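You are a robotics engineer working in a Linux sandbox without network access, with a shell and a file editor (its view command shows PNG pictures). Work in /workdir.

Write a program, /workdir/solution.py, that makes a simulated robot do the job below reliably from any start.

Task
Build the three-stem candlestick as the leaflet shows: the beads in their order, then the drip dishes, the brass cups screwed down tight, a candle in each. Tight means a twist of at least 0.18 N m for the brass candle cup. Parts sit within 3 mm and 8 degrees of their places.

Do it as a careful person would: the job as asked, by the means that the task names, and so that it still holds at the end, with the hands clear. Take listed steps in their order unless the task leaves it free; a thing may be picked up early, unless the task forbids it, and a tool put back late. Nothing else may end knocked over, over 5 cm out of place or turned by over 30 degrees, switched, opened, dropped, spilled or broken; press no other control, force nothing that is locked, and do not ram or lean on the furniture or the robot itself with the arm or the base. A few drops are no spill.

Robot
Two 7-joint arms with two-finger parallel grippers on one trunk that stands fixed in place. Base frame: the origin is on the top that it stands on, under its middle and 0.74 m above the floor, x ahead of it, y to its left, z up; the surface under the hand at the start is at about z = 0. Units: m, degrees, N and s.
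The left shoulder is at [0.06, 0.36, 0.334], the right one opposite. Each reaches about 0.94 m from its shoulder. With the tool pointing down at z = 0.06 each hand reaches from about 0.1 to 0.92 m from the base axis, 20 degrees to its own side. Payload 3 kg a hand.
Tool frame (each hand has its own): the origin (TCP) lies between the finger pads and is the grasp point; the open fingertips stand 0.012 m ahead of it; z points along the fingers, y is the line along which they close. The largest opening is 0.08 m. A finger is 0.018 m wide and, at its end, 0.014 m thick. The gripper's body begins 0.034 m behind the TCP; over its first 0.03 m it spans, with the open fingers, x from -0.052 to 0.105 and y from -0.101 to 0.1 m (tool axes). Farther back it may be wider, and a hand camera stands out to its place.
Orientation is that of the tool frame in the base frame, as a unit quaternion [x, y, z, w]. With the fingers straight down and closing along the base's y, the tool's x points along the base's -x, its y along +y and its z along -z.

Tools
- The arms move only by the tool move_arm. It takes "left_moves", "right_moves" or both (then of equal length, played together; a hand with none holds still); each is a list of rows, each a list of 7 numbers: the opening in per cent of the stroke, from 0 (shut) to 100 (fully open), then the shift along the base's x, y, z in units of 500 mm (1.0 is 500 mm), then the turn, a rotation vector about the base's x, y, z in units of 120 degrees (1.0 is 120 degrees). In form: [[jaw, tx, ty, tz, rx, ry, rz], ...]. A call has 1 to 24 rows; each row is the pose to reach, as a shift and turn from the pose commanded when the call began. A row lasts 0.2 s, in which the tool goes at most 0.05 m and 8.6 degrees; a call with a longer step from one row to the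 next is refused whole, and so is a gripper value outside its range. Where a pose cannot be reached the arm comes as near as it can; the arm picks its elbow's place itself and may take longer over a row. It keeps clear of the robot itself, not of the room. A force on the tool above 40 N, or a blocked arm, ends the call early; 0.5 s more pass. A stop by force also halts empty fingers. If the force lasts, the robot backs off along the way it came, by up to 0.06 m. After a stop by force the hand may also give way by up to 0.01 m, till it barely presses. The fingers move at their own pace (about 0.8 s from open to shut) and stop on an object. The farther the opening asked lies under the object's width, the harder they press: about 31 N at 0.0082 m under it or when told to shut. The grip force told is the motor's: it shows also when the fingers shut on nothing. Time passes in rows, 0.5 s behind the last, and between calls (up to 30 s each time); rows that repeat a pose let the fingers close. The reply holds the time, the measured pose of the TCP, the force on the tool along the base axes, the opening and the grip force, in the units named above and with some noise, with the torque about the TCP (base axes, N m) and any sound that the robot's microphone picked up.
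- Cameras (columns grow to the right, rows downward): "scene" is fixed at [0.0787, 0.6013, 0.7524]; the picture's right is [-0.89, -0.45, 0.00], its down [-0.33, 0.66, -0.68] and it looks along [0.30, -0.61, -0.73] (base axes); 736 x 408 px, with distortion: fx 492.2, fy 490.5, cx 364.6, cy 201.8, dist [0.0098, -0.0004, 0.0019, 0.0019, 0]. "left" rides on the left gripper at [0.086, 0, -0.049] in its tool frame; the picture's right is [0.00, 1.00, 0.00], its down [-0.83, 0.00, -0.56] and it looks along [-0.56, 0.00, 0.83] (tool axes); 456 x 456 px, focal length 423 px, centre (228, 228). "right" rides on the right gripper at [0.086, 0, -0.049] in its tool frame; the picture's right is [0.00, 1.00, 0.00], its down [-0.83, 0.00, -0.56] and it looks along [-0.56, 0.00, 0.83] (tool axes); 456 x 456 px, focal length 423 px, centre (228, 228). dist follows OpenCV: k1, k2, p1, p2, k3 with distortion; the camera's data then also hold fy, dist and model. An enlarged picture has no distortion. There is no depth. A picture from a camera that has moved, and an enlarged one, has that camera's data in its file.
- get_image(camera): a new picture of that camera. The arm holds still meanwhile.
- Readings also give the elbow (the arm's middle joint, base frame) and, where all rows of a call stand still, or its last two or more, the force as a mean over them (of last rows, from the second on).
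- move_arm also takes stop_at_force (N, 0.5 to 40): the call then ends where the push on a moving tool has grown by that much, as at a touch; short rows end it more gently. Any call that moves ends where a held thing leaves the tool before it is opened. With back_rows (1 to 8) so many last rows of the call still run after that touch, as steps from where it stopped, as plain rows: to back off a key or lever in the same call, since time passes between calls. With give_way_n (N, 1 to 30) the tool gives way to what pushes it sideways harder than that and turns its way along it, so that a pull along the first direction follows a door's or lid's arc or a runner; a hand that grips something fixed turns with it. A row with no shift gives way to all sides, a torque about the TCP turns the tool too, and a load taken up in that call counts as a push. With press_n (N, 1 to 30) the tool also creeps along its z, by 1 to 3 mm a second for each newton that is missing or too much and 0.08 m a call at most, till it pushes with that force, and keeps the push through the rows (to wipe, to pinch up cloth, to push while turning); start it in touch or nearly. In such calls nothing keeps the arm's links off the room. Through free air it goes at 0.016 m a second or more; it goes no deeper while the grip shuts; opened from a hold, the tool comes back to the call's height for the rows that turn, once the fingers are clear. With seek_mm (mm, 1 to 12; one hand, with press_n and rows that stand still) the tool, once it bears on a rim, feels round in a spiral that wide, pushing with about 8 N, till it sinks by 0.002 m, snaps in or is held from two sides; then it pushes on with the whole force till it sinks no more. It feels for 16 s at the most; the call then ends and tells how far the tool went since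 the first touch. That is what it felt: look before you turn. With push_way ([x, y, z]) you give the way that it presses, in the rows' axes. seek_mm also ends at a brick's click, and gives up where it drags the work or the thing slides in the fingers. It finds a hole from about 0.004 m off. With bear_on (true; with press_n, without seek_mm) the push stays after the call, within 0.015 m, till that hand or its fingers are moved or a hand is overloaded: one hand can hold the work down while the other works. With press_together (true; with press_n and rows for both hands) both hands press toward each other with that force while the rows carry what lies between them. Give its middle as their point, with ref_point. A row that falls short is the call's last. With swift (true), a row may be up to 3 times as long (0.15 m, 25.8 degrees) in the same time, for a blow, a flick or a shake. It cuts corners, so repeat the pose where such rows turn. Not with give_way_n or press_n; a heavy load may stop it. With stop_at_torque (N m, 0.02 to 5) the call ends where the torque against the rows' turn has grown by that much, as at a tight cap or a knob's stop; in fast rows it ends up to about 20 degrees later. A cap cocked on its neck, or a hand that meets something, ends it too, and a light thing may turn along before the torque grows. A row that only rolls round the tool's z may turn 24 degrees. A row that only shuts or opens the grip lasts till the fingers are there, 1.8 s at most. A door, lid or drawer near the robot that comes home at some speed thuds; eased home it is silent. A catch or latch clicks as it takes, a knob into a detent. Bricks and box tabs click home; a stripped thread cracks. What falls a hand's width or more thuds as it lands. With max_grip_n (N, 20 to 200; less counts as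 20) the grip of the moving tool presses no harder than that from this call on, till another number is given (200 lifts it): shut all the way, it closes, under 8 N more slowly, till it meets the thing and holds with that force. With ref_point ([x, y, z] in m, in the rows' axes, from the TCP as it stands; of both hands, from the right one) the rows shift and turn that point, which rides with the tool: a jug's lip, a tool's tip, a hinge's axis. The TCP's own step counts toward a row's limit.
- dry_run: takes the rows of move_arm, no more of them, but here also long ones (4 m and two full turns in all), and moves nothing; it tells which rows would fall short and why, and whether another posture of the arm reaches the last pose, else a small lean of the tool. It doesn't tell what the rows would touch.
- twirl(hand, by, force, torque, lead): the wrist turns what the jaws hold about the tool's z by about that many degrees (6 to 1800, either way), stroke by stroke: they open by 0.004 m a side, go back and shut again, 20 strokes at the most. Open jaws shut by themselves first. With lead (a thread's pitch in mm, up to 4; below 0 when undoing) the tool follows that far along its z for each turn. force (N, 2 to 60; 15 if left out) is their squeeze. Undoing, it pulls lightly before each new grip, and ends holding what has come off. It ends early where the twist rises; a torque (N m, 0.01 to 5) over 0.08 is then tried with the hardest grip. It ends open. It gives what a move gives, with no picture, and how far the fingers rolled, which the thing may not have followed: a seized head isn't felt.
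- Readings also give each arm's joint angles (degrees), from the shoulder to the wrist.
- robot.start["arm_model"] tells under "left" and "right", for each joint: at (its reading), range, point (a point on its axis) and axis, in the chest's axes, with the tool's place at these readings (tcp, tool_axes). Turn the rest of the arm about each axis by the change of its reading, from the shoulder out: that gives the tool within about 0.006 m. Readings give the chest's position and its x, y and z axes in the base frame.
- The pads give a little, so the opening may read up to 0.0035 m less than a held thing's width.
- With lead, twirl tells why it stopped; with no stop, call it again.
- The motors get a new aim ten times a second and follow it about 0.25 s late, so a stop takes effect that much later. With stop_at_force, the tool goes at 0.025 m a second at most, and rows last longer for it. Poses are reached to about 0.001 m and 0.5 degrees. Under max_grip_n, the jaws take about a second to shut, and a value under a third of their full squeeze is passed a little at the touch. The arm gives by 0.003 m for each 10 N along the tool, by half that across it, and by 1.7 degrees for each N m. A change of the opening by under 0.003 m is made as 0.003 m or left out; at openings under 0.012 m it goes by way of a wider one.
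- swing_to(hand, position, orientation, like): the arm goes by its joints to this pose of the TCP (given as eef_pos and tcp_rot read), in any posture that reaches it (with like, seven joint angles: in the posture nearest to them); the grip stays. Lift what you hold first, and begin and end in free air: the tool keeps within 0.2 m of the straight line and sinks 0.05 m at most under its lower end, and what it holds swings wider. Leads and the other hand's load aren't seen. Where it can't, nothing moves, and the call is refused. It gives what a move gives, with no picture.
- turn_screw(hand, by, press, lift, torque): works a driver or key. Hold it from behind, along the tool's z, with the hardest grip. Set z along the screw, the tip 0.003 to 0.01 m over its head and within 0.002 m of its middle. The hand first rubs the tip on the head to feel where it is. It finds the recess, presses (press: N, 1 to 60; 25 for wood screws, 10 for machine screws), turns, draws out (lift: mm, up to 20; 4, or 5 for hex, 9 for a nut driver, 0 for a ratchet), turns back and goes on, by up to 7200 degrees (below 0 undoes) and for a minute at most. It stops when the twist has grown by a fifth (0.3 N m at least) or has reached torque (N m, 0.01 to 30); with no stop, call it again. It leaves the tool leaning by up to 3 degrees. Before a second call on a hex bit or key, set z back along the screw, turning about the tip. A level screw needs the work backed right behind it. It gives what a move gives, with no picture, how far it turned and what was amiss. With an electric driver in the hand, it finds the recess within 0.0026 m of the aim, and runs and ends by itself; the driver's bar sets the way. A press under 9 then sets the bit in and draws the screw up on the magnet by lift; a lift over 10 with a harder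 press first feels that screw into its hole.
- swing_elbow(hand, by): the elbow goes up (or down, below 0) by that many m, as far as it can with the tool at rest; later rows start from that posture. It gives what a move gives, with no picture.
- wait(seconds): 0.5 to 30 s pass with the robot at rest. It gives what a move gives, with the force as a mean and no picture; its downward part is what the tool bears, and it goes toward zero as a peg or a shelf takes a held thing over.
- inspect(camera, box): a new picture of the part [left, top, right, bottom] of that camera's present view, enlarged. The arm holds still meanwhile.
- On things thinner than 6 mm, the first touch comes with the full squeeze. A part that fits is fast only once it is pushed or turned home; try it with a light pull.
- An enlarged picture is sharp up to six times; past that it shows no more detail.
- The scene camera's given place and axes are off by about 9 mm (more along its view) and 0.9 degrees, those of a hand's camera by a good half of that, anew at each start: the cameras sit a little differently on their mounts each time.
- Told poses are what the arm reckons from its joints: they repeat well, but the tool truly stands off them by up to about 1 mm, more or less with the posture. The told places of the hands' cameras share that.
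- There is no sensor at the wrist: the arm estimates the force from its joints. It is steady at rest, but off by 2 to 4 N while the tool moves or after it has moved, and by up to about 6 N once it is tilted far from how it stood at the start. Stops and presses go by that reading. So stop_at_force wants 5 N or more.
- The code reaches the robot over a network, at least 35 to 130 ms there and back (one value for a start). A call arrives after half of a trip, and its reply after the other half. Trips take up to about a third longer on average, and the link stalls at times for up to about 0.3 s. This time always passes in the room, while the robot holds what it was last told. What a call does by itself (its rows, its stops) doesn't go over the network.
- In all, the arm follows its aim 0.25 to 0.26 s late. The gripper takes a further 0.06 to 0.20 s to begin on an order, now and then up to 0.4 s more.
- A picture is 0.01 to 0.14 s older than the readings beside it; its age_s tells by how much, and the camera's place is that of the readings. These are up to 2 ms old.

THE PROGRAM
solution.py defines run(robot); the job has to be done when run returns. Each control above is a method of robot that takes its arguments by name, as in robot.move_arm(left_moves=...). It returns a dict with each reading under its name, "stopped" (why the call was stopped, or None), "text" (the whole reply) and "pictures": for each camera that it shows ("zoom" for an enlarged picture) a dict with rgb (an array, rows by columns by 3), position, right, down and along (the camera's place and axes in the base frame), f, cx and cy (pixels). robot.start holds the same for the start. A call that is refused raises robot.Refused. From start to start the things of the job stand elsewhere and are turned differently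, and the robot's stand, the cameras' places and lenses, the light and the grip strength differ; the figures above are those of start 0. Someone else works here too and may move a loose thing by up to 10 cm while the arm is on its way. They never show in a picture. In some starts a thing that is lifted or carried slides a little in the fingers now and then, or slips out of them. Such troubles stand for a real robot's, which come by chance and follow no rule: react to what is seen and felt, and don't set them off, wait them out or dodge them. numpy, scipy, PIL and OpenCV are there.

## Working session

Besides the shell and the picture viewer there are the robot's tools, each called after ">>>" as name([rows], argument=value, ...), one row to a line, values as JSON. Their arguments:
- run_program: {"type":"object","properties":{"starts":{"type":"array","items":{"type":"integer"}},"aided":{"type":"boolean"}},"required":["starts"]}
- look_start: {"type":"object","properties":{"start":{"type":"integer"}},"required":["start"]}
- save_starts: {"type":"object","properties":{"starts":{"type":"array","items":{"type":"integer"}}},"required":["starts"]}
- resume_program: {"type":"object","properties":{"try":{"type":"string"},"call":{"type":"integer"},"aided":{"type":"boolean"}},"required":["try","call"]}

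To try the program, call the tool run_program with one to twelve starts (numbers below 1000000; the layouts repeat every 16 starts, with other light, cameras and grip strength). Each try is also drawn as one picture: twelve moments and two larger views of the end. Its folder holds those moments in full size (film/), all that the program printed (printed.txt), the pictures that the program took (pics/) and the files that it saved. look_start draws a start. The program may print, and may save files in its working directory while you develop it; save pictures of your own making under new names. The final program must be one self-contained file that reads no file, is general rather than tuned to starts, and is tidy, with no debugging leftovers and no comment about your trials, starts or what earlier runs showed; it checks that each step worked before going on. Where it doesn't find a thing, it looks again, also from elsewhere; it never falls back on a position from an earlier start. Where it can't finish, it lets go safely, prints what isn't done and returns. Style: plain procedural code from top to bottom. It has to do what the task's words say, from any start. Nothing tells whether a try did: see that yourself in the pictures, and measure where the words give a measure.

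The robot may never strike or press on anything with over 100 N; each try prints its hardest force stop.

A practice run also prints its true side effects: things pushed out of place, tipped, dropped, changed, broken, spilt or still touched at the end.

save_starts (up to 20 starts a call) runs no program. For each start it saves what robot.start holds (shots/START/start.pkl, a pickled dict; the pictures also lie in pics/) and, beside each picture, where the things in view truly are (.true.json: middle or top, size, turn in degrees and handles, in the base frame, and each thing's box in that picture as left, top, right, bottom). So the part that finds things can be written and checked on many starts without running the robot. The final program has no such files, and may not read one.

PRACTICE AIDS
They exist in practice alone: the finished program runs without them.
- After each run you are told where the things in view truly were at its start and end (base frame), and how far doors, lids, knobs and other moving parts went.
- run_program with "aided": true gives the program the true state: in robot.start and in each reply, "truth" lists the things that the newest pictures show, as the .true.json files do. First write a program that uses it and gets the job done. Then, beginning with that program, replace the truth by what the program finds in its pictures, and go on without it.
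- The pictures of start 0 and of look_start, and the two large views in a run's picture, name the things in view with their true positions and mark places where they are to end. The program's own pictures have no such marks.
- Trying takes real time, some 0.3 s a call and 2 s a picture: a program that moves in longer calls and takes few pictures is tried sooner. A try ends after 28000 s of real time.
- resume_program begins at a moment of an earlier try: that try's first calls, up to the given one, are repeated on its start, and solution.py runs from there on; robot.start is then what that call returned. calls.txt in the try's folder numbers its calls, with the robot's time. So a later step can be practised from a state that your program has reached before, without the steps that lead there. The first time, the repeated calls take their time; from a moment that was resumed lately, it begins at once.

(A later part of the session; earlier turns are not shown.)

```bash
cd /workdir && cat src/e_move.py src/f_view.py
```

```text
# -------------------------------------------------------------------- motion

def call(control, **arguments):
    """Use a control of the robot and keep its readings."""
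    reply = getattr(world["robot"], control)(**arguments)
    if "t" in reply:
        world["readings"] = reply
    return reply


def tool_pose(hand):
    readings = world["readings"]
    return pose(readings[hand + "_eef_pos"], Rotation.from_quat(readings[hand + "_tcp_rot"]).as_matrix())


def posture(hand):
    return np.radians(world["readings"][hand + "_joint angles"])


def grip_width(hand):
    return world["readings"][hand + "_grip_width"]


def rows_through(hand, poses):
    now = tool_pose(hand)
    jaw = 100 * world["opening"][hand] / FULL_OPENING
    twists = Rotation.from_matrix(poses[:, :3, :3] @ now[:3, :3].T).as_rotvec(degrees=True)
    rows = np.column_stack([np.full(len(poses), jaw), (poses[:, :3, 3] - now[:3, 3]) / 0.5, twists / 120])
    return {hand + "_moves": rows.tolist()}


def move(hand, poses, **options):
    """Take the tool through the poses, one a row; tell why the move stopped, if it did."""
    return call("move_arm", **rows_through(hand, poses), **options)["stopped"]


def line(start, end, step):
    shift = end[:3, 3] - start[:3, 3]
    twist = Rotation.from_matrix(end[:3, :3] @ start[:3, :3].T).as_rotvec()
    count = int(np.clip(np.ceil(max(np.linalg.norm(shift) / step, np.linalg.norm(twist) / 0.1)), 1, 24))
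    return np.array([pose(start[:3, 3] + t * shift, Rotation.from_rotvec(t * twist).as_matrix() @ start[:3, :3])
                     for t in np.arange(1, count + 1) / count])


def slide(hand, T, step=0.02, **options):
    return move(hand, line(tool_pose(hand), T, step), **options)


def set_jaws(hand, opening, **options):
    world["opening"][hand] = float(np.clip(opening, 0, FULL_OPENING))
    slide(hand, tool_pose(hand), **options)


def carried_balls(hand):
    held = world["held"]
    load = [part_balls(held["part"]["kind"], held["grip"])] if held and held["hand"] == hand else []
    return gripper_balls(grip_width(hand)) + load


def path_gaps(hand, start, end, shapes):
    """Tool places, and gaps to the shapes, while the joints go straight from one posture to the other."""
    t = np.linspace(0, 1, 4 + int(np.abs(end - start).sum() / 0.06))
    path = start + t[:, None] * (end - start)
    T = forward(hand, path)[0]
    gaps = np.minimum(tool_clearance(T, carried_balls(hand), shapes), clearance(link_balls(hand, path), shapes))
    return T[:, :3, 3], gaps


def path_is_clear(hand, start, end, shapes):
    """The way may be as narrow as its ends are, but has to widen away from them."""
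    places, gaps = path_gaps(hand, start, end, shapes)
    from_start, from_end = (np.linalg.norm(places - places[i], axis=1) for i in (0, -1))
    needed = np.minimum(gaps[0] + 0.1 * from_start, gaps[-1] + 0.1 * from_end) - 0.002
    return (gaps >= np.minimum(needed, SWING_ROOM)).all()


def waypoints(hand, start, goal):
    """Postures to travel by: above both ends, above the middle, and drawn in toward the shoulder."""
    ends = np.array([start, (start + goal) / 2, goal])
    poses = forward(hand, ends)[0]
    rises = (0.03, 0.07, 0.13, 0.22)
    above, reached = inverse(hand, np.concatenate([shifted(poses, rise * UP) for rise in rises]), np.tile(ends, (len(rises), 1)))
    drawn_in = [(q[0] + q[2], lift, 0, elbow, 0, np.radians(180) - lift - elbow, q[6])
                for q in ends for lift, elbow in np.radians([(-35, 135), (-25, 155), (-5, 140)])]
    return [start, goal] + list(above[reached]) + list(np.array(drawn_in))


def find_route(hand, goal, shapes):
    """The quickest clear chain of postures that leads to the goal, or None."""
    nodes = np.array(waypoints(hand, posture(hand), goal))
    seconds = 0.8 + np.degrees(np.abs(nodes[:, None] - nodes)).max(2) / 42
    seconds += 4 * np.linalg.norm(forward(hand, nodes)[0][:, None, :3, 3] - forward(hand, nodes)[0][:, :3, 3], axis=2)
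    queue, settled = [(0, 0, [0])], set()
    while queue:
        _, spent, chain = heapq.heappop(queue)
        last = chain[-1]
        if last in settled or (last and not path_is_clear(hand, nodes[chain[-2]], nodes[last], shapes)):
            continue
        if last == 1:
            return nodes[chain[1:]]
        settled.add(last)
        for other in set(range(len(nodes))) - settled:
            cost = spent + seconds[last, other]
            heapq.heappush(queue, (cost + (other != 1) * seconds[other, 1], cost, chain + [other]))
    return None


def swing(hand, q):
    T = forward(hand, q)[0][0]
    return call("swing_to", hand=hand, position=T[:3, 3].tolist(), like=np.degrees(q).tolist(),
                orientation=Rotation.from_matrix(T[:3, :3]).as_quat().tolist())["stopped"]


def follow(hand, q):
    """Lead the tool, row by row, the way it would go if the joints went straight to the posture."""
    start = posture(hand)
    path = forward(hand, start + np.linspace(0, 1, 200)[:, None] * (q - start))[0]
    shifts = np.linalg.norm(np.diff(path[:, :3, 3], axis=0), axis=1)
    twists = Rotation.from_matrix(path[1:, :3, :3] @ np.swapaxes(path[:-1, :3, :3], 1, 2)).magnitude()
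    progress = np.cumsum(np.maximum(shifts / 0.035, np.degrees(twists) / 6))
    marks = np.linspace(0, progress[-1], int(progress[-1]) + 2)[1:]
    path = path[1 + np.minimum(np.searchsorted(progress, marks), len(progress) - 1)]
    for first in range(0, len(path), 24):
        stopped = move(hand, path[first:first + 24])
        if stopped:
            return stopped
    return None


def go_leg(hand, q):
    """Swing where the joints' way is roomy and plain; close to the robot itself, or leaning back, use rows."""
    places, gaps = path_gaps(hand, posture(hand), q, robot_shapes(hand))
    astray = np.linalg.norm(np.cross(places - places[0], unit(places[-1] - places[0])), axis=1).max()
    sinks = places[[0, -1], 2].min() - places[:, 2].min()
    if gaps.min() >= FAR_ENOUGH and astray < 0.16 and sinks < 0.04 and places[:, 2].max() < 0.55:
        try:
            return swing(hand, q)
        except world["robot"].Refused:
            pass
    return follow(hand, q)


def travel(hand, goal):
    """Bring the arm to a posture through free air; tell whether it got there."""
    held = world["held"]
    shapes = obstacles(hand, held and held["part"])
    route = find_route(hand, goal, shapes)
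    for q in [] if route is None else route:
        stopped = go_leg(hand, q)
        if stopped:
            raise Setback(f"the {hand} arm was stopped on its way: {stopped}")
    return route is not None


def take_turn(hand):
    """Lean the other arm back, out of this one's way, and bring this one forward."""
    for side, wanted in ((OTHER[hand], PARKED), (hand, READY)):
        if (tool_pose(side)[2, 3] > 0.55) != (wanted is PARKED):
            for stage in (READY, wanted):
                q = np.radians(stage)
                q[6] = np.clip(posture(side)[6], -2, 0.5)
                if np.abs(q - posture(side)).max() > 0.1 and not travel(side, q):
                    raise Setback(f"the {side} arm found no way")
    world["working hand"] = hand



# ------------------------------------------------------------------ pictures

def picture(hand, region=None):
    """A picture of the hand's camera, or a region of it enlarged."""
    reply = call("inspect", camera=hand, box=region) if region else call("get_image", camera=hand)
    data = reply["pictures"]["zoom" if region else hand]
    axes = Rotation.from_matrix(np.column_stack([data["right"], data["down"], data["along"]])).as_matrix()
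    tool = tool_pose(hand)
    return {"hand": hand, "rgb": data["rgb"], "told": pose((tool @ CAMERA_MOUNT)[:3, 3], axes), "f": data["f"],
            "middle": np.array([data["cx"], data["cy"]]) - 0.5, "tool": tool, "opening": grip_width(hand)}


def steady_picture(hand):
    call("wait", seconds=0.5)
    return picture(hand)


def camera_pose(view):
    return view["told"] @ world["mount error"][view["hand"]]


def project(view, points):
    T = camera_pose(view)
    local = (points - T[:3, 3]) @ T[:3, :3]
    return view["middle"] + view["f"] * local[..., :2] / np.maximum(local[..., 2:], 1e-3)


def rays(view, pixels):
    flat = (np.asarray(pixels, float) - view["middle"]) / view["f"]
    return unit(np.concatenate([flat, np.ones_like(flat[..., :1])], -1) @ camera_pose(view)[:3, :3].T)


def at_height(view, pixels, height):
    """Where the pixels' rays meet a level plane."""
    eye, along = camera_pose(view)[:3, 3], rays(view, pixels)
    return eye + along * (height - eye[2]) / np.minimum(along[..., 2:], -1e-3)


def in_sight(view, points):
    """Whether the points lie in the picture and are not behind the fingers."""
    pixels = project(view, points)
    seen = (pixels > 1).all(-1) & (pixels < np.array(view["rgb"].shape[1::-1]) - 2).all(-1)
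    eye, local = ((p - view["tool"][:3, 3]) @ view["tool"][:3, :3] for p in (camera_pose(view)[:3, 3], points))
    for x in np.linspace(-0.009, 0.009, 5):
        meets = eye + (local - eye) * (x - eye[0]) / np.minimum(local[..., :1] - eye[0], -1e-3)
        beside = np.abs(meets[..., 1]) - view["opening"] / 2
        seen &= (local[..., 0] > x - 0.004) | (meets[..., 2] > 0.0135) | (beside < -0.001) | (beside > 0.024)
    return seen


def region_about(view, point, reach):
    """The square of the picture that holds what lies within reach of a point; None if the point is out of view."""
    size, middle = view["rgb"].shape[0], project(view, point)
    if not in_sight(view, point):
        return None
    half = int(np.clip(reach * view["f"] / np.linalg.norm(point - view["told"][:3, 3]), size / 12, size / 2 - 1))
    left, top = (int(v) for v in np.clip(middle - half, 0, size - 2 * half))
    return [left, top, left + 2 * half, top + 2 * half]


def close_up(view, point, reach):
    region = region_about(view, point, reach)
    return region and picture(view["hand"], region)


def crop(view, point, reach):
    region = region_about(view, point, reach)
    return region and {**view, "rgb": view["rgb"][region[1]:region[3], region[0]:region[2]], "middle": view["middle"] - region[:2]}


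def look_at(hand, target, distance, wish):
    """A picture of the target from where `wish`, a cost of the viewing direction, is low; None if there is no way."""
    turns = np.array([tool_rotation(yaw, lean) for yaw in range(0, 360, 20) for lean in (-15, 0, 18, 34, 52)])
    directions = turns @ CAMERA_MOUNT[:3, 2]
    poses = np.array([pose(target - distance * d - R @ CAMERA_MOUNT[:3, 3], R) for R, d in zip(turns, directions)])
    shapes = obstacles(hand)
    sight = target - np.linspace(0.05, distance, 16)[:, None] * directions[:, None]
    blocked = clearance(np.concatenate([sight, np.full((len(sight), 16, 1), 0.012)], 2), shapes) < 0
    free = np.flatnonzero(tool_clearance(poses, carried_balls(hand), shapes) > 0.015)
    if len(free) == 0:
        return None
    q, cost = postures_for(hand, [poses[free]], shapes)
    cost += (wish(directions) + 2 * blocked)[free] + 0.15 * np.abs(q - posture(hand)).max(1)
    for i in np.argsort(cost)[:4]:
        if np.isfinite(cost[i]) and travel(hand, q[i]):
            return steady_picture(hand)
    return None


def from_above(directions):
    return angle_between(directions, -UP) / 12


def unlike(views):
    """The wish for a slanting view from another side than those so far."""
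    def wish(directions):
        cost = np.abs(angle_between(directions, -UP) - 34) / 25
        for view in views:
            cost += np.clip(58 - angle_between(directions, view["told"][:3, 2]), 0, None) ** 2 / 900
        return cost
    return wish
```

```bash
cd /workdir && cat src/g_fit.py src/h_find.py
```

```text
# ------------------------------------------------------------ fitting shapes

RIM = 48  # points on an outline


def tints(rgb, blur):
    """Brightness, redness and blueness of each pixel, as logarithms."""
    light = np.log(cv2.GaussianBlur(rgb.astype(np.float32), (0, 0), blur) + 8)
    return light - light[..., 1:2] * np.float32([1, 0, 1])


def likeness(tint, colour):
    """How far, from 0 to 1, each pixel is of that colour."""
    def distance(names):
        return np.min([np.hypot(tint[..., 0] - u, tint[..., 2] - v) for name in names for u, v in COLOURS[name]], 0)
    if colour == "white":
        bright = tint[..., 1] - np.percentile(tint[::4, ::4, 1], 97)
        return np.clip(1.15 + bright / 0.7, 0, 1) * np.clip(2.5 - np.hypot(tint[..., 0], tint[..., 2]) / 0.2, 0, 1)
    return np.clip(0.5 + (distance(set(COLOURS) - {colour}) - distance([colour])) / 0.2, 0, 1)


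def across(axes):
    """Two directions square to each axis and to each other."""
    first = unit(np.cross(axes, (0.36, 0.8, 0.48)))
    return first, np.cross(axes, first)


def fan(axes, count):
    angles = np.linspace(0, 2 * np.pi, count, endpoint=False)[:, None]
    first, second = across(axes)
    return np.cos(angles) * first[:, None] + np.sin(angles) * second[:, None]


def outline_points(shape, centres, axes, eye):
    """Evenly spaced points on the outline that each posed shape has from the eye, and the outward normals."""
    sight, axes = (centres - eye)[:, None], axes[:, None]
    sideways = fan(unit(sight[:, 0]), 36)
    normals = sideways
    for _ in range(2):
        along = np.sum(normals * axes, -1, keepdims=True)
        extent = np.sqrt(1 - np.minimum(along ** 2, 1)) * shape["outline"][:, 0] + along * shape["outline"][:, 1]
        corner, outward = shape["outline"][extent.argmax(-1)], unit(normals - along * axes)
        normals = unit(sideways - sight * extent.max(-1, keepdims=True) / np.sum(sight ** 2, -1, keepdims=True))
    corners = corner[..., :1] * outward + corner[..., 1:] * axes
    sides = np.roll(corners, -1, 1) - corners
    normals = np.cross(sides, sight + corners)
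    lengths = np.linalg.norm(normals, axis=-1) + 1e-12
    ends = np.cumsum(lengths, 1)
    marks = ends[:, -1:] * (np.arange(RIM) + 0.5) / RIM
    side = (np.arange(len(ends))[:, None], (ends[:, None] < marks[..., None]).sum(-1))
    share = 1 - (ends[side] - marks) / lengths[side]
    return centres[:, None] + corners[side] + share[..., None] * sides[side], unit(normals[side])


def edge_points(shape, centres, axes, eye):
    """Points, normals and weights of all edges in sight: first the outline, then the circles."""
    points, normals = ([v] for v in outline_points(shape, centres, axes, eye))
    weights = [np.ones(points[0].shape[:2])]
    spokes = fan(axes, 20)
    for radius, height, end, least in shape["circles"]:
        ring = centres[:, None] + height * axes[:, None] + radius * spokes
        points.append(ring)
        normals.append(unit(np.cross(np.cross(axes[:, None], spokes), ring - eye)))
        facing = end * np.sum(unit(eye - ring) * axes[:, None], -1)
        weights.append(np.clip((facing - least) / 0.15, 0, 1))
    return np.hstack(points), np.hstack(normals), np.hstack(weights)


def find_edges(view, layers, points, normals, reach):
    """How far along each normal, within reach, the picture has its edge, and how plain that edge is (0 to 1)."""
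    pixels = project(view, points)
    steps = np.linspace(-1.2, 1.2, 13, dtype=np.float32)
    stride = (project(view, points + reach * normals) - pixels).astype(np.float32)
    probes = (pixels.astype(np.float32)[..., None, :] + steps[:, None] * stride[..., None, :]).reshape(len(points), -1, 2)
    seen = cv2.remap(layers, probes, None, cv2.INTER_LINEAR, borderMode=cv2.BORDER_REPLICATE).reshape(*points.shape[:2], 13, 4)
    change = seen[..., :-2, :] - seen[..., 2:, :]
    contrast = np.sqrt(np.sum(change[..., :3] ** 2, -1))
    strength = contrast / (contrast + 0.07)
    strength[:, :RIM] *= 0.35 + 0.65 * np.clip(2 * change[:, :RIM, :, 3], -0.3, 1)
    liked = strength * (1 - 0.3 * steps[1:-1] ** 2)
    best = liked.argmax(-1)[..., None]
    near = contrast ** 2 * (np.abs(np.arange(11) - best) <= 1) + 1e-9
    offsets = reach * (near * steps[1:-1]).sum(-1) / near.sum(-1)
    return offsets, np.take_along_axis(strength, best, -1)[..., 0], in_sight(view, points)


def fit(name, views, centres, axes, give, reaches, shown_from=None):
    """Fit the shape to the pictures from each first guess; return the best centre and axis, and their score.

    `give` is how freely (x, y, z in m, axis in radians) a fit may leave its guess; `reaches` are in mm.
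    Edges lower on the part than `shown_from` count as hidden.
    """
    shape = KINDS[name]
    shown_from = shape["shown from"] if shown_from is None else shown_from
    centres, axes = (np.array(v, float) for v in np.broadcast_arrays(np.atleast_2d(centres), np.atleast_2d(axes)))
    give = np.array([*give[:3], give[3], give[3], give[3]])
    stiffness, moved = (1.5 * MM / give) ** 2, np.zeros((len(centres), 6))
    for reach in np.array(reaches) * MM:
        stacks = []
        for view in views:
            scale = view["f"] / np.linalg.norm(centres[0] - view["told"][:3, 3])
            tint = tints(view["rgb"], max(0.6, 0.13 * reach * scale))
            stacks.append(np.dstack([tint, likeness(tint, shape["colour"])]).astype(np.float32))
        for _ in range(3):
            normal_matrix, pull, support, counted = np.diag(stiffness), -stiffness * moved, 0, 0
            for view, layers in zip(views, stacks):
                points, normals, weights = edge_points(shape, centres, axes, camera_pose(view)[:3, 3])
                offsets, strength, seen = find_edges(view, layers, points, normals, reach)
                seen &= np.sum((points - centres[:, None]) * axes[:, None], -1) > shown_from
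                agreement = strength / (1 + (offsets / max(0.4 * reach, 0.7 * MM)) ** 2) - 0.3
                support, counted = support + (weights * seen * agreement).sum(1), counted + seen[:, :RIM].sum(1)
                weights = weights * seen * strength ** 2 / (1 + (offsets / (0.5 * reach)) ** 2)
                slopes = np.concatenate([normals, np.cross(points - centres[:, None], normals)], -1)
                normal_matrix = normal_matrix + np.swapaxes(slopes * weights[..., None], 1, 2) @ slopes
                pull = pull + np.sum(slopes * (weights * offsets)[..., None], 1)
            step = np.linalg.solve(normal_matrix + np.diag([0.1] * 3 + [3e-5] * 3), pull[..., None])[..., 0]
            centres, axes, moved = centres + step[:, :3], unit(axes + np.cross(step[:, 3:], axes)), moved + step
        scores = support / np.maximum(counted, 24) - 0.02 * np.sum((moved / give) ** 2, 1)
        keep = np.argsort(-scores)[:max(len(scores) // 3, 16)]
        centres, axes, moved, scores = centres[keep], axes[keep], moved[keep], scores[keep]
    return centres[0], axes[0], scores[0]


# ------------------------------------------- finding the stand and the room

def spots(view, colour, radius):
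    """The pixels where a patch of that colour and about that radius stands out, the plainest first."""
    layer = likeness(tints(view["rgb"], 0.7), colour).astype(np.float32)
    size = radius * view["f"] / np.linalg.norm(at_height(view, view["middle"], 0.05) - view["told"][:3, 3])
    contrast = cv2.GaussianBlur(layer, (0, 0), 0.6 * size) - cv2.GaussianBlur(layer, (0, 0), 1.6 * size)
    peaks = (contrast > 0.12) & (contrast == cv2.dilate(contrast, np.ones((2 * int(size) + 1,) * 2)))
    pixels = np.argwhere(peaks)[np.argsort(-contrast[peaks]), ::-1].astype(float)
    return pixels[in_sight(view, at_height(view, pixels, 0.05))]


def around(point, reach, step):
    ticks = np.arange(-reach, reach + step / 2, step)
    return point + np.array([(x, y, 0) for x in ticks for y in ticks])


def sight_crown(wide, stem, reach):
    """Where, within reach of its expected place, the stem's topmost thing is, and the close-up; None if it isn't."""
    name, height, shown_from = crown(stem)
    view = close_up(wide, on_stem(stem, height), reach + 0.008 + KINDS[name]["radius"] + KINDS[name]["height"] / 4)
    if view is None:
        return None
    guesses = around(on_stem(stem, height), reach, 0.004)
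    centre, _, score = fit(name, [view], guesses, UP, (0.02, 0.02, 1e-5, 1e-4), (3, 1.5, 0.8), shown_from)
    note("crown", stem, name, centre - on_stem(stem, height), score)
    return (centre, view) if score > 0.3 else None


def stand_through(first, last):
    across_x, across_y = (last - first)[:2]
    return pose((*(first + last)[:2] / 2, 0), turn(UP, np.degrees(np.arctan2(-across_x, across_y))))


def stand_guesses(view):
    """Poses of the stand for which the picture has a fitting spot at each stem, the likeliest first."""
    places = []
    for stem in range(3):
        name, height, _ = crown(stem)
        pixels = spots(view, KINDS[name]["colour"], KINDS[name]["radius"])[:60]
        places.append(at_height(view, pixels, height - 0.007 * (name == "tip")))
    span, centre = places[2] - places[0][:, None], (places[2] + places[0][:, None]) / 2
    misfit = np.abs(np.linalg.norm(span[..., :2], axis=-1) - np.ptp(TIPS[:, 1])) + (span[..., 1] <= 0)
    misfit += np.linalg.norm((centre[:, :, None] - places[1])[..., :2], axis=-1).min(-1, initial=1)
    pairs = np.argwhere(misfit < 0.025)[np.argsort(misfit[misfit < 0.025])]
    return [stand_through(places[0][first], places[2][last]) for first, last in pairs[:5]]


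def see_stand(wide):
    """Take the stand's pose from this view; tell whether all three stems were made out."""
    before = world["stand"]
    for guess in ([] if before is None else [before]) + stand_guesses(wide):
        world["stand"] = guess
        first = sight_crown(wide, 0, 0.012)
        last = first and sight_crown(wide, 2, 0.012)
        if last:
            world["stand"] = stand_through(first[0], last[0])
            if sight_crown(wide, 1, 0.008):
                return True
    world["stand"] = before
    return False


def locate_stand(hand):
    """Look where the stand was or is likely to be, and from elsewhere if that doesn't show it."""
    middle = np.array([0.38, 0, 0.05]) if world["stand"] is None else on_stem(1, 0.1)
    for shift in ((0, 0), (0, -0.12), (0, 0.12), (-0.12, 0), (0.05, -0.22), (0.05, 0.22)):
        wide = look_at(hand, middle + (*shift, 0), 0.45, from_above)
        if wide and see_stand(wide):
            return
    raise Setback("the stand is not to be seen")


def adjust_camera(hand, sightings):
    """Fit how the camera sits on its hand, and where the stand is, to the tips as seen; return the misses."""
    stand = world["stand"]

    def misses(x):
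        world["mount error"][hand] = pose(x[:3] * MM, Rotation.from_rotvec(x[3:6], degrees=True).as_matrix())
        world["stand"] = stand @ pose((*(x[6:8] * MM), 0), turn(UP, x[8]))
        tips = apply(world["stand"], TIPS)
        off = [(project(view, tips[stem]) - pixel) * np.linalg.norm(tips[stem] - view["told"][:3, 3]) / view["f"]
               for view, stem, pixel in sightings]
        return np.concatenate([np.ravel(off) / (0.4 * MM), x / (4, 4, 4, 0.5, 0.5, 0.5, 50, 50, 20)])

    best = least_squares(misses, np.zeros(9), loss="soft_l1").x
    return np.linalg.norm(misses(best)[:-9].reshape(-1, 2), axis=1) * 0.4 * MM


def calibrate(hand):
    """Look at the stems' tips from several sides until the views agree."""
    views, sightings = [], []
    for distance in (0.3, 0.26, 0.3, 0.26, 0.34, 0.28, 0.32, 0.24):
        wide = look_at(hand, on_stem(1, 0.12), distance, unlike(views))
        if wide is None:
            continue
        views.append(wide)
        for stem in range(3):
            seen = sight_crown(wide, stem, 0.024 if len(views) < 4 else 0.012)
            if seen:
                sightings.append((seen[1], stem, project(seen[1], seen[0])))
        agreeing = np.sum(adjust_camera(hand, sightings) < 0.8 * MM) if sightings else 0
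        if len(views) >= 5 and agreeing >= max(12, 0.8 * len(sightings)):
            return
    raise Setback(f"the {hand} camera could not make out the stems")


def top_map(views, height):
    """The tints of a level plane, pieced together from the pictures, and the points that they lie at."""
    points = np.dstack(np.meshgrid(np.arange(0, 0.75, 0.002), np.arange(-0.65, 0.65, 0.002), [height], indexing="ij"))
    total, count = 0, 0
    for view in views:
        pixels = project(view, points).astype(np.float32)
        seen = in_sight(view, points)[..., None]
        total, count = total + seen * cv2.remap(tints(view["rgb"], 0.7), pixels, None, cv2.INTER_LINEAR), count + seen
    tint = total / np.maximum(count, 1)
    return np.where(count > 0, tint, np.median(tint[count[..., 0] > 0], 0)).astype(np.float32), points


def find_outline(layer, points, depth_inside):
    """The pose at which the layer is highest just within an outline and lowest just without."""
    cells = np.dstack(np.meshgrid(*[np.arange(-180, 181) * 0.002] * 2, [0], indexing="ij"))
    best, best_contrast = None, 0.08
    for yaw in range(-15, 16):
        depth = depth_inside(cells @ turn(UP, yaw)) / 0.005
        weights = depth * np.exp(-depth ** 2 / 2)
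        weights /= np.where(depth > 0, weights[depth > 0].sum(), -weights[depth < 0].sum())
        contrast = cv2.filter2D(layer, -1, weights.astype(np.float32))
        if contrast.max() > best_contrast:
            best_contrast = contrast.max()
            best = pose(points[np.unravel_index(contrast.argmax(), contrast.shape)] * (1, 1, 0), turn(UP, yaw))
    note("outline", best_contrast)
    if best is None:
        raise Setback("the board or the leaflet is not to be seen")
    return best


def room_about(board, leaflet, leaflet_half_width):
    """The leaning leaflet, and the bounds that keep the arms off the walls and what hangs on them."""
    return [box(leaflet @ pose(rotation=turn((0, 1, 0), 30)) @ pose((0.05, 0, 0.155)), (0.05, leaflet_half_width, 0.16)),
            box(board @ pose((0.88, 0, 0)), (0.5, 3, 3)), box(board @ pose((0.77, 0, 1.25)), (0.5, 3, 0.5)),
            box(board @ pose((0, -1.19, 0)), (3, 0.5, 3))]


def measure_room(views):
    """Find the dark board and, behind it, the foot of the white leaflet."""
    tint, points = top_map(views, BOARD_HALF[2])
    board = find_outline(-tint[..., 1], points, lambda p: (BOARD_HALF[:2] - np.abs(p[..., :2])).min(-1))
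    tint, points = top_map(views, 0.003)
    paper = np.clip(tint[..., 2] - tint[..., 0], -0.7, 0)
    behind = points[:, 0, 0] > board[0, 3] + 0.05
    leaflet = find_outline(paper[behind], points[behind], lambda p: np.where(
        p[..., 0] < 0.03, np.minimum(p[..., 0], LEAFLET_HALF_WIDTH - np.abs(p[..., 1])), 1))
    world["floors"][1:] = [box(board, BOARD_HALF)]
    world["room"] = room_about(board, leaflet, LEAFLET_HALF_WIDTH + 0.004)
```

```bash
cd /workdir && cat src/i_parts.py src/j_plan.py
```

```text
# --------------------------------------------------------- finding the parts

def floor_at(points):
    """The height of what a part would lie on there: table, board or stand."""
    heights = np.zeros(np.shape(points)[:-1])
    for shape in (world["floors"][1], stand_base()):
        heights[distance_to(shape, points * np.array([1, 1, 0])) < 0] = shape["half"][2]
    return heights


def depth_below(name, axes):
    """How far the part reaches below its middle when its axis points that way."""
    rise = np.asarray(axes)[..., 2:]
    radii, heights = KINDS[name]["outline"].T
    return (np.sqrt(np.clip(1 - rise ** 2, 0, 1)) * radii - rise * heights).max(-1)


def axis_guesses(name):
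    """The ways in which such a part can come to rest."""
    level = fan(UP[None], 16)[0]
    tilts = np.radians(RESTING_TILTS.get(name, (25, 50, 70, 90)))
    ends = [UP, -UP] if name in ("cup", "dish") else [UP]
    return np.vstack(ends + [np.sin(tilt) * level + np.cos(tilt) * UP for tilt in tilts])


def kinds_of(colour):
    return [name for name, shape in KINDS.items() if shape["colour"] == colour and name != "tip"]


def best_fit(colour, views, guess, height_give, reaches):
    """The part of that colour that suits the pictures best; `guess` gives a kind's first centres and axes."""
    parts = []
    for name in kinds_of(colour):
        give = (0.02, 0.02, height_give, 0.2 if name in ("candle", "cup", "yellow") else 1.0)
        centre, axis, score = fit(name, views, *guess(name), give, reaches)
        axis = -axis if KINDS[name]["either way"] and axis[2] < 0 else axis
        parts.append({"kind": name, "centre": centre, "axis": axis, "score": score, "sure": False, "tried": []})
    return max(parts, key=lambda part: part["score"])


def along_ray(name, view, pixel):
    """Resting poses of a part that shows at the pixel."""
    axes = axis_guesses(name)
    shifts = np.repeat((-0.03, 0, 0.03) if name == "candle" else 0, len(axes))[:, None]
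    axes = np.resize(axes, (len(shifts), 3))
    heights = floor_at(at_height(view, pixel, 0.04)) + depth_below(name, axes)[:, None] + shifts * axes[:, 2:]
    return at_height(view, pixel, heights) - shifts * axes, axes


def is_hidden(view, point, shapes):
    eye = view["told"][:3, 3]
    sight = point + np.linspace(0, 0.4, 60)[:, None] * unit(eye - point)
    return any(distance_to(shape, sight).min() < 0 for shape in shapes)


def find_parts(views):
    """The loose parts that the pictures show."""
    screens = robot_shapes(views[0]["hand"]) + world["room"] + stand_shapes()
    parts = []
    for colour in ("red", "green", "blue", "purple", "orange", "yellow", "white"):
        tried = []
        for view in views:
            for pixel in spots(view, colour, KINDS[kinds_of(colour)[0]]["radius"]):
                point = at_height(view, pixel, floor_at(at_height(view, pixel, 0.04)) + 0.016)
                known = [part_shape(part) for part in parts if KINDS[part["kind"]]["colour"] == colour]
                if is_hidden(view, point, screens + known) or any(np.linalg.norm(point - p) < 0.008 for p in tried):
                    continue
                tried.append(point)
                crops = [crop(other, point, 0.09 if colour == "red" else 0.05) for other in views if not is_hidden(other, point, screens)]
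                part = best_fit(colour, [c for c in crops if c], lambda name: along_ray(name, view, pixel), 0.001, (8, 4, 2))
                note("candidate", part["kind"], part["centre"], part["axis"], part["score"])
                if part["score"] > -0.05:
                    parts.append(part)
    parts.sort(key=lambda part: -part["score"])
    return [part for i, part in enumerate(parts) if all(distance_to(part_shape(p), part["centre"]) > 0.003 for p in parts[:i])]


def resting_near(name, centre):
    """Resting poses of a part at about that place, on each floor that is close by."""
    axes = axis_guesses(name)
    floors = np.unique(floor_at(around(centre, 0.02, 0.02)))
    heights = (floors[:, None] + depth_below(name, axes)).reshape(-1, 1)
    return centre * (1, 1, 0) + heights * UP, np.tile(axes, (len(floors), 1))


def socket_evidence(views, part):
    """Above zero if the pictures show the cup's socket at the head of its axis, below zero if at the foot."""
    evidence = 0.0
    spokes = fan(part["axis"][None], 24)[0]
    for view in views:
        eye = camera_pose(view)[:3, 3]
        facing = unit(eye - part["centre"]) @ part["axis"]
        if abs(facing) > 0.3:
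            face = part["centre"] + np.sign(facing) * part["axis"] * KINDS["cup"]["height"] / 2
            rings = project(view, face + np.arange(3, 12.6, 0.5)[:, None, None] * MM * spokes).astype(np.float32)
            steps = np.abs(np.diff(cv2.remap(tints(view["rgb"], 0.8)[..., 1], rings, None, cv2.INTER_LINEAR), axis=0))
            bore, socket = (np.percentile(steps[ring].max(0), 35) for ring in (slice(0, 6), slice(15, 19)))
            note("end", facing, bore, socket)
            evidence += np.sign(facing) * np.clip(np.log((socket + 0.01) / (bore + 0.01)), -1.5, 1.5)
    return evidence


def settle(part):
    """Where a part all but stands or lies flat on its floor, take it to do so exactly."""
    rise = part["axis"][2]
    axis = np.sign(rise) * UP if abs(rise) > 0.994 else unit(part["axis"] * (1, 1, 0)) if abs(rise) < 0.04 else part["axis"]
    height = floor_at(part["centre"]) + depth_below(part["kind"], axis)
    if abs(part["centre"][2] - height) < 0.0025:
        part.update(centre=np.array([*part["centre"][:2], height]), axis=axis)


def least_score(part):
    """Under this score a fit is taken for a chance likeness; many things look somewhat like a white dish."""
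    return 0.25 if part["kind"] == "dish" else 0.05


def measure(colour, views, centre):
    """The part that these close-ups show; `sure` tells whether its pose is beyond doubt."""
    directions = np.array([unit(centre - view["told"][:3, 3]) for view in views])
    spread = angle_between(directions[:, None], directions).max()
    part = best_fit(colour, views, lambda name: resting_near(name, centre), 0.012 if spread > 25 else 0.001, (8, 4, 2, 1.2, 0.8))
    part["sure"] = spread > 25 and part["score"] > least_score(part) + 0.15
    if part["kind"] == "cup":
        evidence = socket_evidence(views, part)
        part["axis"] = part["axis"] * (1 if evidence >= 0 else -1)
        part["sure"] = part["sure"] and abs(evidence) > 0.8
    settle(part)
    return part


def facing(axis):
    """The wish for a view that shows one end of a lying part."""
    return lambda directions: 4 * np.clip(0.65 - np.abs(directions @ axis), 0, None)


def study(hand, part):
    """Measure a part from several sides; tell whether this hand's camera could see its place at all."""
    colour, views = KINDS[part["kind"]]["colour"], []
    for count in range(4):
        fresh, end_on = unlike(views), facing(part["axis"] * (count > 0 and abs(part["axis"][2]) < 0.6))
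        wide = look_at(hand, part["centre"], 0.21, lambda directions: fresh(directions) + end_on(directions))
        view = wide and close_up(wide, part["centre"], 0.06 if colour == "red" else 0.045)
        if not view or any(angle_between(view["told"][:3, 2], old["told"][:3, 2]) < 5 for old in views):
            break
        views.append(view)
        part.update(measure(colour, views, part["centre"]), tried=part["tried"])
        truth_of(part["kind"], part["centre"])
        note("study", hand, part["kind"], part["centre"], part["axis"], part["score"], part["sure"])
        if part["sure"] or (count > 0 and part["score"] < least_score(part)):
            break
    return bool(views)


def far_hand(point):
    """The hand that reaches a place best: the one from the other side."""
    return "left" if point[1] < 0 else "right"


def survey(hand, widely=False):
    """Pictures of the table from above."""
    places = [(0.38, 0), (0.4, -0.26), (0.15, -0.17), (0.15, 0.17), (0.4, 0.26)]
    if widely:
        places += [(0.3, 0.5), (0.55, 0.38), (0.27, 0.1), (0.05, 0.13), (0.05, -0.13), (0.27, -0.1), (0.55, -0.36), (0.3, -0.48)]
    views = [look_at(hand, np.array([*place, 0]), 0.53, from_above) for place in places]
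    return [view for view in views if view]


def note_parts(views):
    """Bring the list of loose parts up to date; those that have not moved keep what is known of them."""
    known, world["parts"] = world["parts"], []
    for part in find_parts(views):
        same = [old for old in known if old.get("sure") and KINDS[old["kind"]]["colour"] == KINDS[part["kind"]]["colour"]
                and np.linalg.norm((old["centre"] - part["centre"])[:2]) < 0.007]
        world["parts"].append(same[0] if same else part)
        if part["kind"] == "candle" and part["axis"][2] > 0.9:
            world["rack"].append(cylinder(part["centre"] * (1, 1, 0), UP, RACK_REACH, RACK_TOP))


def study_new_parts():
    """Study what has only been seen from afar, with the other hand too where doubt remains; forget what isn't there."""
    first = world["working hand"]
    for hand, any_side in ((first, False), (OTHER[first], True), (first, True)):
        for part in sorted(world["parts"], key=lambda part: part["centre"][1]):
            if not part.get("sure") and hand not in part.setdefault("tried", []) and (any_side or far_hand(part["centre"]) == hand):
                take_turn(hand)
                part["tried"].append(hand)
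                if study(hand, part) and part["score"] < least_score(part):
                    forget(part)


def forget(part):
    world["parts"] = [other for other in world["parts"] if other is not part]


# ------------------------------------------------------------------ planning

APPROACH = 0.04     # the straight stretch before and after a grip
FIRST_TURN = 160    # degrees that a cup is turned before the fingers first let go of it
HOVER_GAP = 0.04    # between a held part and its stem while both are looked at


def open_width(name):
    return 2 * KINDS[name]["radius"] + 0.012


def grip_for(name, slant, above_middle=None):
    """The part's pose in the tool frame, such that it is upright when the tool leans by `slant`."""
    above_middle = GRIP_ABOVE_MIDDLE.get(name, 0) if above_middle is None else above_middle
    rotation = turn((0, 1, 0), -slant) @ np.diag([-1.0, 1.0, -1.0])
    return pose(0.0045 * UP - above_middle * rotation[:, 2], rotation)


def slant_of(grip):
    return np.degrees(np.arctan2(grip[0, 2], -grip[2, 2]))


def spun(centre, axis):
    """A round part's poses for all its turns about its axis; the first has its y level."""
    level = np.degrees(np.arctan2(axis[1], axis[0]))
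    return np.array([pose(centre, upright_to(axis) @ turn(UP, level + spin)) for spin in range(0, 360, 10)])


def usable(hand, poses, part, extra_cost=0.0, stem=None):
    """Those tool poses that the open hand can go to and leave, as (cost, pose, posture), the best first."""
    shapes = robot_shapes(hand) + things(part, stem)
    balls = gripper_balls(open_width(part["kind"]))
    keep = np.flatnonzero(poses[:, 2, 2] < -0.3)
    keep = keep[tool_clearance(poses[keep], balls, world["floors"]) > 0]
    gaps = np.full(len(keep), FAR_ENOUGH)
    ways = [backed] + [raised] * (part["kind"] == "candle")
    for stage in [poses] + [way(poses, distance) for distance in (APPROACH / 2, APPROACH) for way in ways]:
        gaps = np.minimum(gaps, tool_clearance(stage[keep], balls, shapes))
        keep, gaps = keep[gaps > -0.002], gaps[gaps > -0.002]
    costs = np.broadcast_to(extra_cost, len(poses))[keep] + 4 * np.clip(1 - gaps / 0.015, 0, None) ** 2
    keep, costs = keep[np.argsort(costs)[:72]], np.sort(costs)[:72]
    if len(keep) == 0:
        return []
    q, strains = postures_for(hand, [way(poses[keep], APPROACH) for way in ways] + [poses[keep]], shapes + world["floors"])
    costs += strains
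    return [(costs[i], poses[keep[i]], q[i]) for i in np.argsort(costs) if np.isfinite(costs[i])]


def dearer(options, extra_cost):
    return [(cost + extra_cost, T, q) for cost, T, q in options]


def picks(hand, part, grip):
    axes = [part["axis"], -part["axis"]] if KINDS[part["kind"]]["either way"] else [part["axis"]]
    poses = np.concatenate([spun(part["centre"], axis) for axis in axes]) @ np.linalg.inv(grip)
    askew = np.abs(poses[:, 2, 1])
    return usable(hand, poses[askew < 0.6], part, 3 * askew[askew < 0.6])


def release_height(name, stem, grip):
    """How high the part's middle is when it is let go: at its seat, or as low as the stem's tip lets the hand go."""
    return max(seat(name, stem)[2], TIPS[stem, 2] - 0.029 - grip[2, 3])


def roll_room(hand, q):
    """How many degrees the wrist can roll from that posture in the sense that screws a cup on."""
    arm = world["arms"][hand]
    return np.degrees(np.max((arm["range"][6] - q[6]) * np.sign(arm["axis"][6] @ arm["tool"][:3, 2])))


def mountings(hand, part, grip, stem):
    poses = spun(on_stem(stem, release_height(part["kind"], stem, grip)), UP) @ np.linalg.inv(grip)
    options = usable(hand, poses, part, abs(slant_of(grip)) / 15, stem)
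    if part["kind"] == "cup":
        options = [(cost + max(0, FIRST_TURN + 15 - roll_room(hand, q)) / 30, T, q) for cost, T, q in options]
    return sorted(options, key=lambda option: option[0])


def free_places(part, hands):
    """Roomy, level places on or before the board, within easy reach of one of these hands, and the room at each."""
    grid = apply(world["floors"][1]["pose"], around(np.zeros(3), BOARD_HALF[1], 0.02))
    grid = grid[(grid[:, 0] > 0.12) & (grid[:, 0] < 0.5)]
    radius = KINDS[part["kind"]]["radius"]
    floors = floor_at(grid[:, None] + (radius + 0.018) * fan(UP[None], 8))
    spans = np.array([np.linalg.norm((grid - world["arms"][hand]["point"][0])[:, :2], axis=1) for hand in hands])
    level = (np.ptp(floors, axis=1) == 0) & (floors[:, 0] < STAND_HALF[2]) & ((spans > 0.33) & (spans < 0.78)).any(0)
    grid = grid[level] + floors[level, :1] * UP
    room = np.min([distance_to(shape, grid + 0.025 * UP) for shape in robot_shapes(hands[0]) + things(part)], 0).clip(max=0.09)
    places = []
    for i in np.argsort(0.02 * np.abs(grid[:, 1]) - room):
        if room[i] > radius + 0.015 and all(np.linalg.norm(grid[i] - p) > 0.055 for p, _ in places):
            places.append((grid[i], room[i]))
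    return places[:14]


def set_downs(hand, part, grip, lean, places):
    """The ways to bring the held part down on one of the places with the tool at that lean."""
    poses, costs = [], []
    for yaw in range(0, 360, 20):
        rotation = tool_rotation(yaw, lean)
        to_tool = depth_below(part["kind"], rotation @ grip[:3, 2]) * UP - rotation @ grip[:3, 3]
        poses += [pose(place + to_tool, rotation) for place, _ in places]
        costs += [20 * (0.09 - room) for _, room in places]
    return usable(hand, np.array(poses), part, costs) if places else []


def stand_ups(hand, part, grip, places):
    """The ways to set the held part down upright, or so nearly so that it drops flat by itself."""
    slant = slant_of(grip)
    for lean in sorted(range(-40, 65, 5), key=lambda lean: abs(lean - slant)):
        options = abs(lean - slant) < RIGHTS_ITSELF.get(part["kind"], 16) and set_downs(hand, part, grip, lean, places)
        if options:
            return dearer(options, abs(lean - slant) / 8)
    return []


def cheapest(part, grips, goals):
    """The best plan to take the part with one of the grips and bring it to one of `goals(hand, grip)`."""
    starts = [(hand, grip, dearer(picks(hand, part, grip), 0.7 * (hand != world["working hand"]) + abs(slant_of(grip)) / 90))
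              for hand in HANDS for grip in grips]
    best = None
    for hand, grip, options in sorted((start for start in starts if start[2]), key=lambda start: start[2][0][0]):
        ends = (best is None or options[0][0] + 0.3 < best["cost"]) and goals(hand, grip)
        if ends and (best is None or options[0][0] + ends[0][0] < best["cost"]):
            best = {"cost": options[0][0] + ends[0][0], "hand": hand, "grip": grip, "picks": options, "goals": ends}
    return best


def plan_mounting(part, stem):
    slants = (0, 20, -20, 40, 55, -45, 70) if part["kind"] == "candle" else (0,)
    plan = cheapest(part, [grip_for(part["kind"], slant) for slant in slants], lambda hand, grip: mountings(hand, part, grip, stem))
    return plan and {**plan, "stem": stem}


def plan_standing(part, places):
    slants = (0, 20, -20, 35, -35, -42, -48, 45, 52, 58, 64, 70) + (90, -90) * (part["kind"] == "dish")
    return cheapest(part, [grip_for(part["kind"], slant) for slant in slants], lambda hand, grip: stand_ups(hand, part, grip, places))


def plan_laying(part, places):
    """Lay the part on its side where there is room to stand it up from."""
    def goals(hand, grip):
        slant = slant_of(grip)
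        return set_downs(hand, part, grip, slant - 90 * np.sign(slant), places)

    grips = [grip_for(part["kind"], side * slant, above_middle) for slant in (60, 75, 90, 105, 120, 130, 140) for side in (1, -1)
             for above_middle in ((0.007, -0.007) if part["kind"] == "cup" else (0,))]
    plan = cheapest(part, grips, goals)
    for i, (_, T, _) in enumerate(plan["goals"][:30] if plan else []):
        laid, before = T @ plan["grip"], dict(part)
        part.update(centre=laid[:3, 3], axis=laid[:3, 2])
        starts = [option for hand in HANDS for slant in (58, -42) for option in picks(hand, part, grip_for(part["kind"], slant))]
        part.update(before)
        if any(cost < 1.5 for cost, _, _ in starts):
            return {**plan, "goals": plan["goals"][i:]}
    return plan


def plan_for(part, stem):
    """What to do next with the part: mount it if that can be done, else stand it up, else lay it somewhere better."""
    mounting = part["sure"] and plan_mounting(part, stem)
    if mounting and mounting["cost"] < 6:
        return mounting
    places = free_places(part, [hand for hand in HANDS if mountings(hand, part, grip_for(part["kind"], 0), stem)] or HANDS)
    standing = (part["sure"] or part["axis"][2] > 0.9) and plan_standing(part, places)
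    if mounting and (not standing or mounting["cost"] < standing["cost"] + 2):
        return mounting
    if standing and standing["cost"] < 6:
        return standing
    plans = [plan for plan in (standing, plan_laying(part, places)) if plan]
    return min(plans, key=lambda plan: plan["cost"] + 3 * (plan is not standing), default=None)
```

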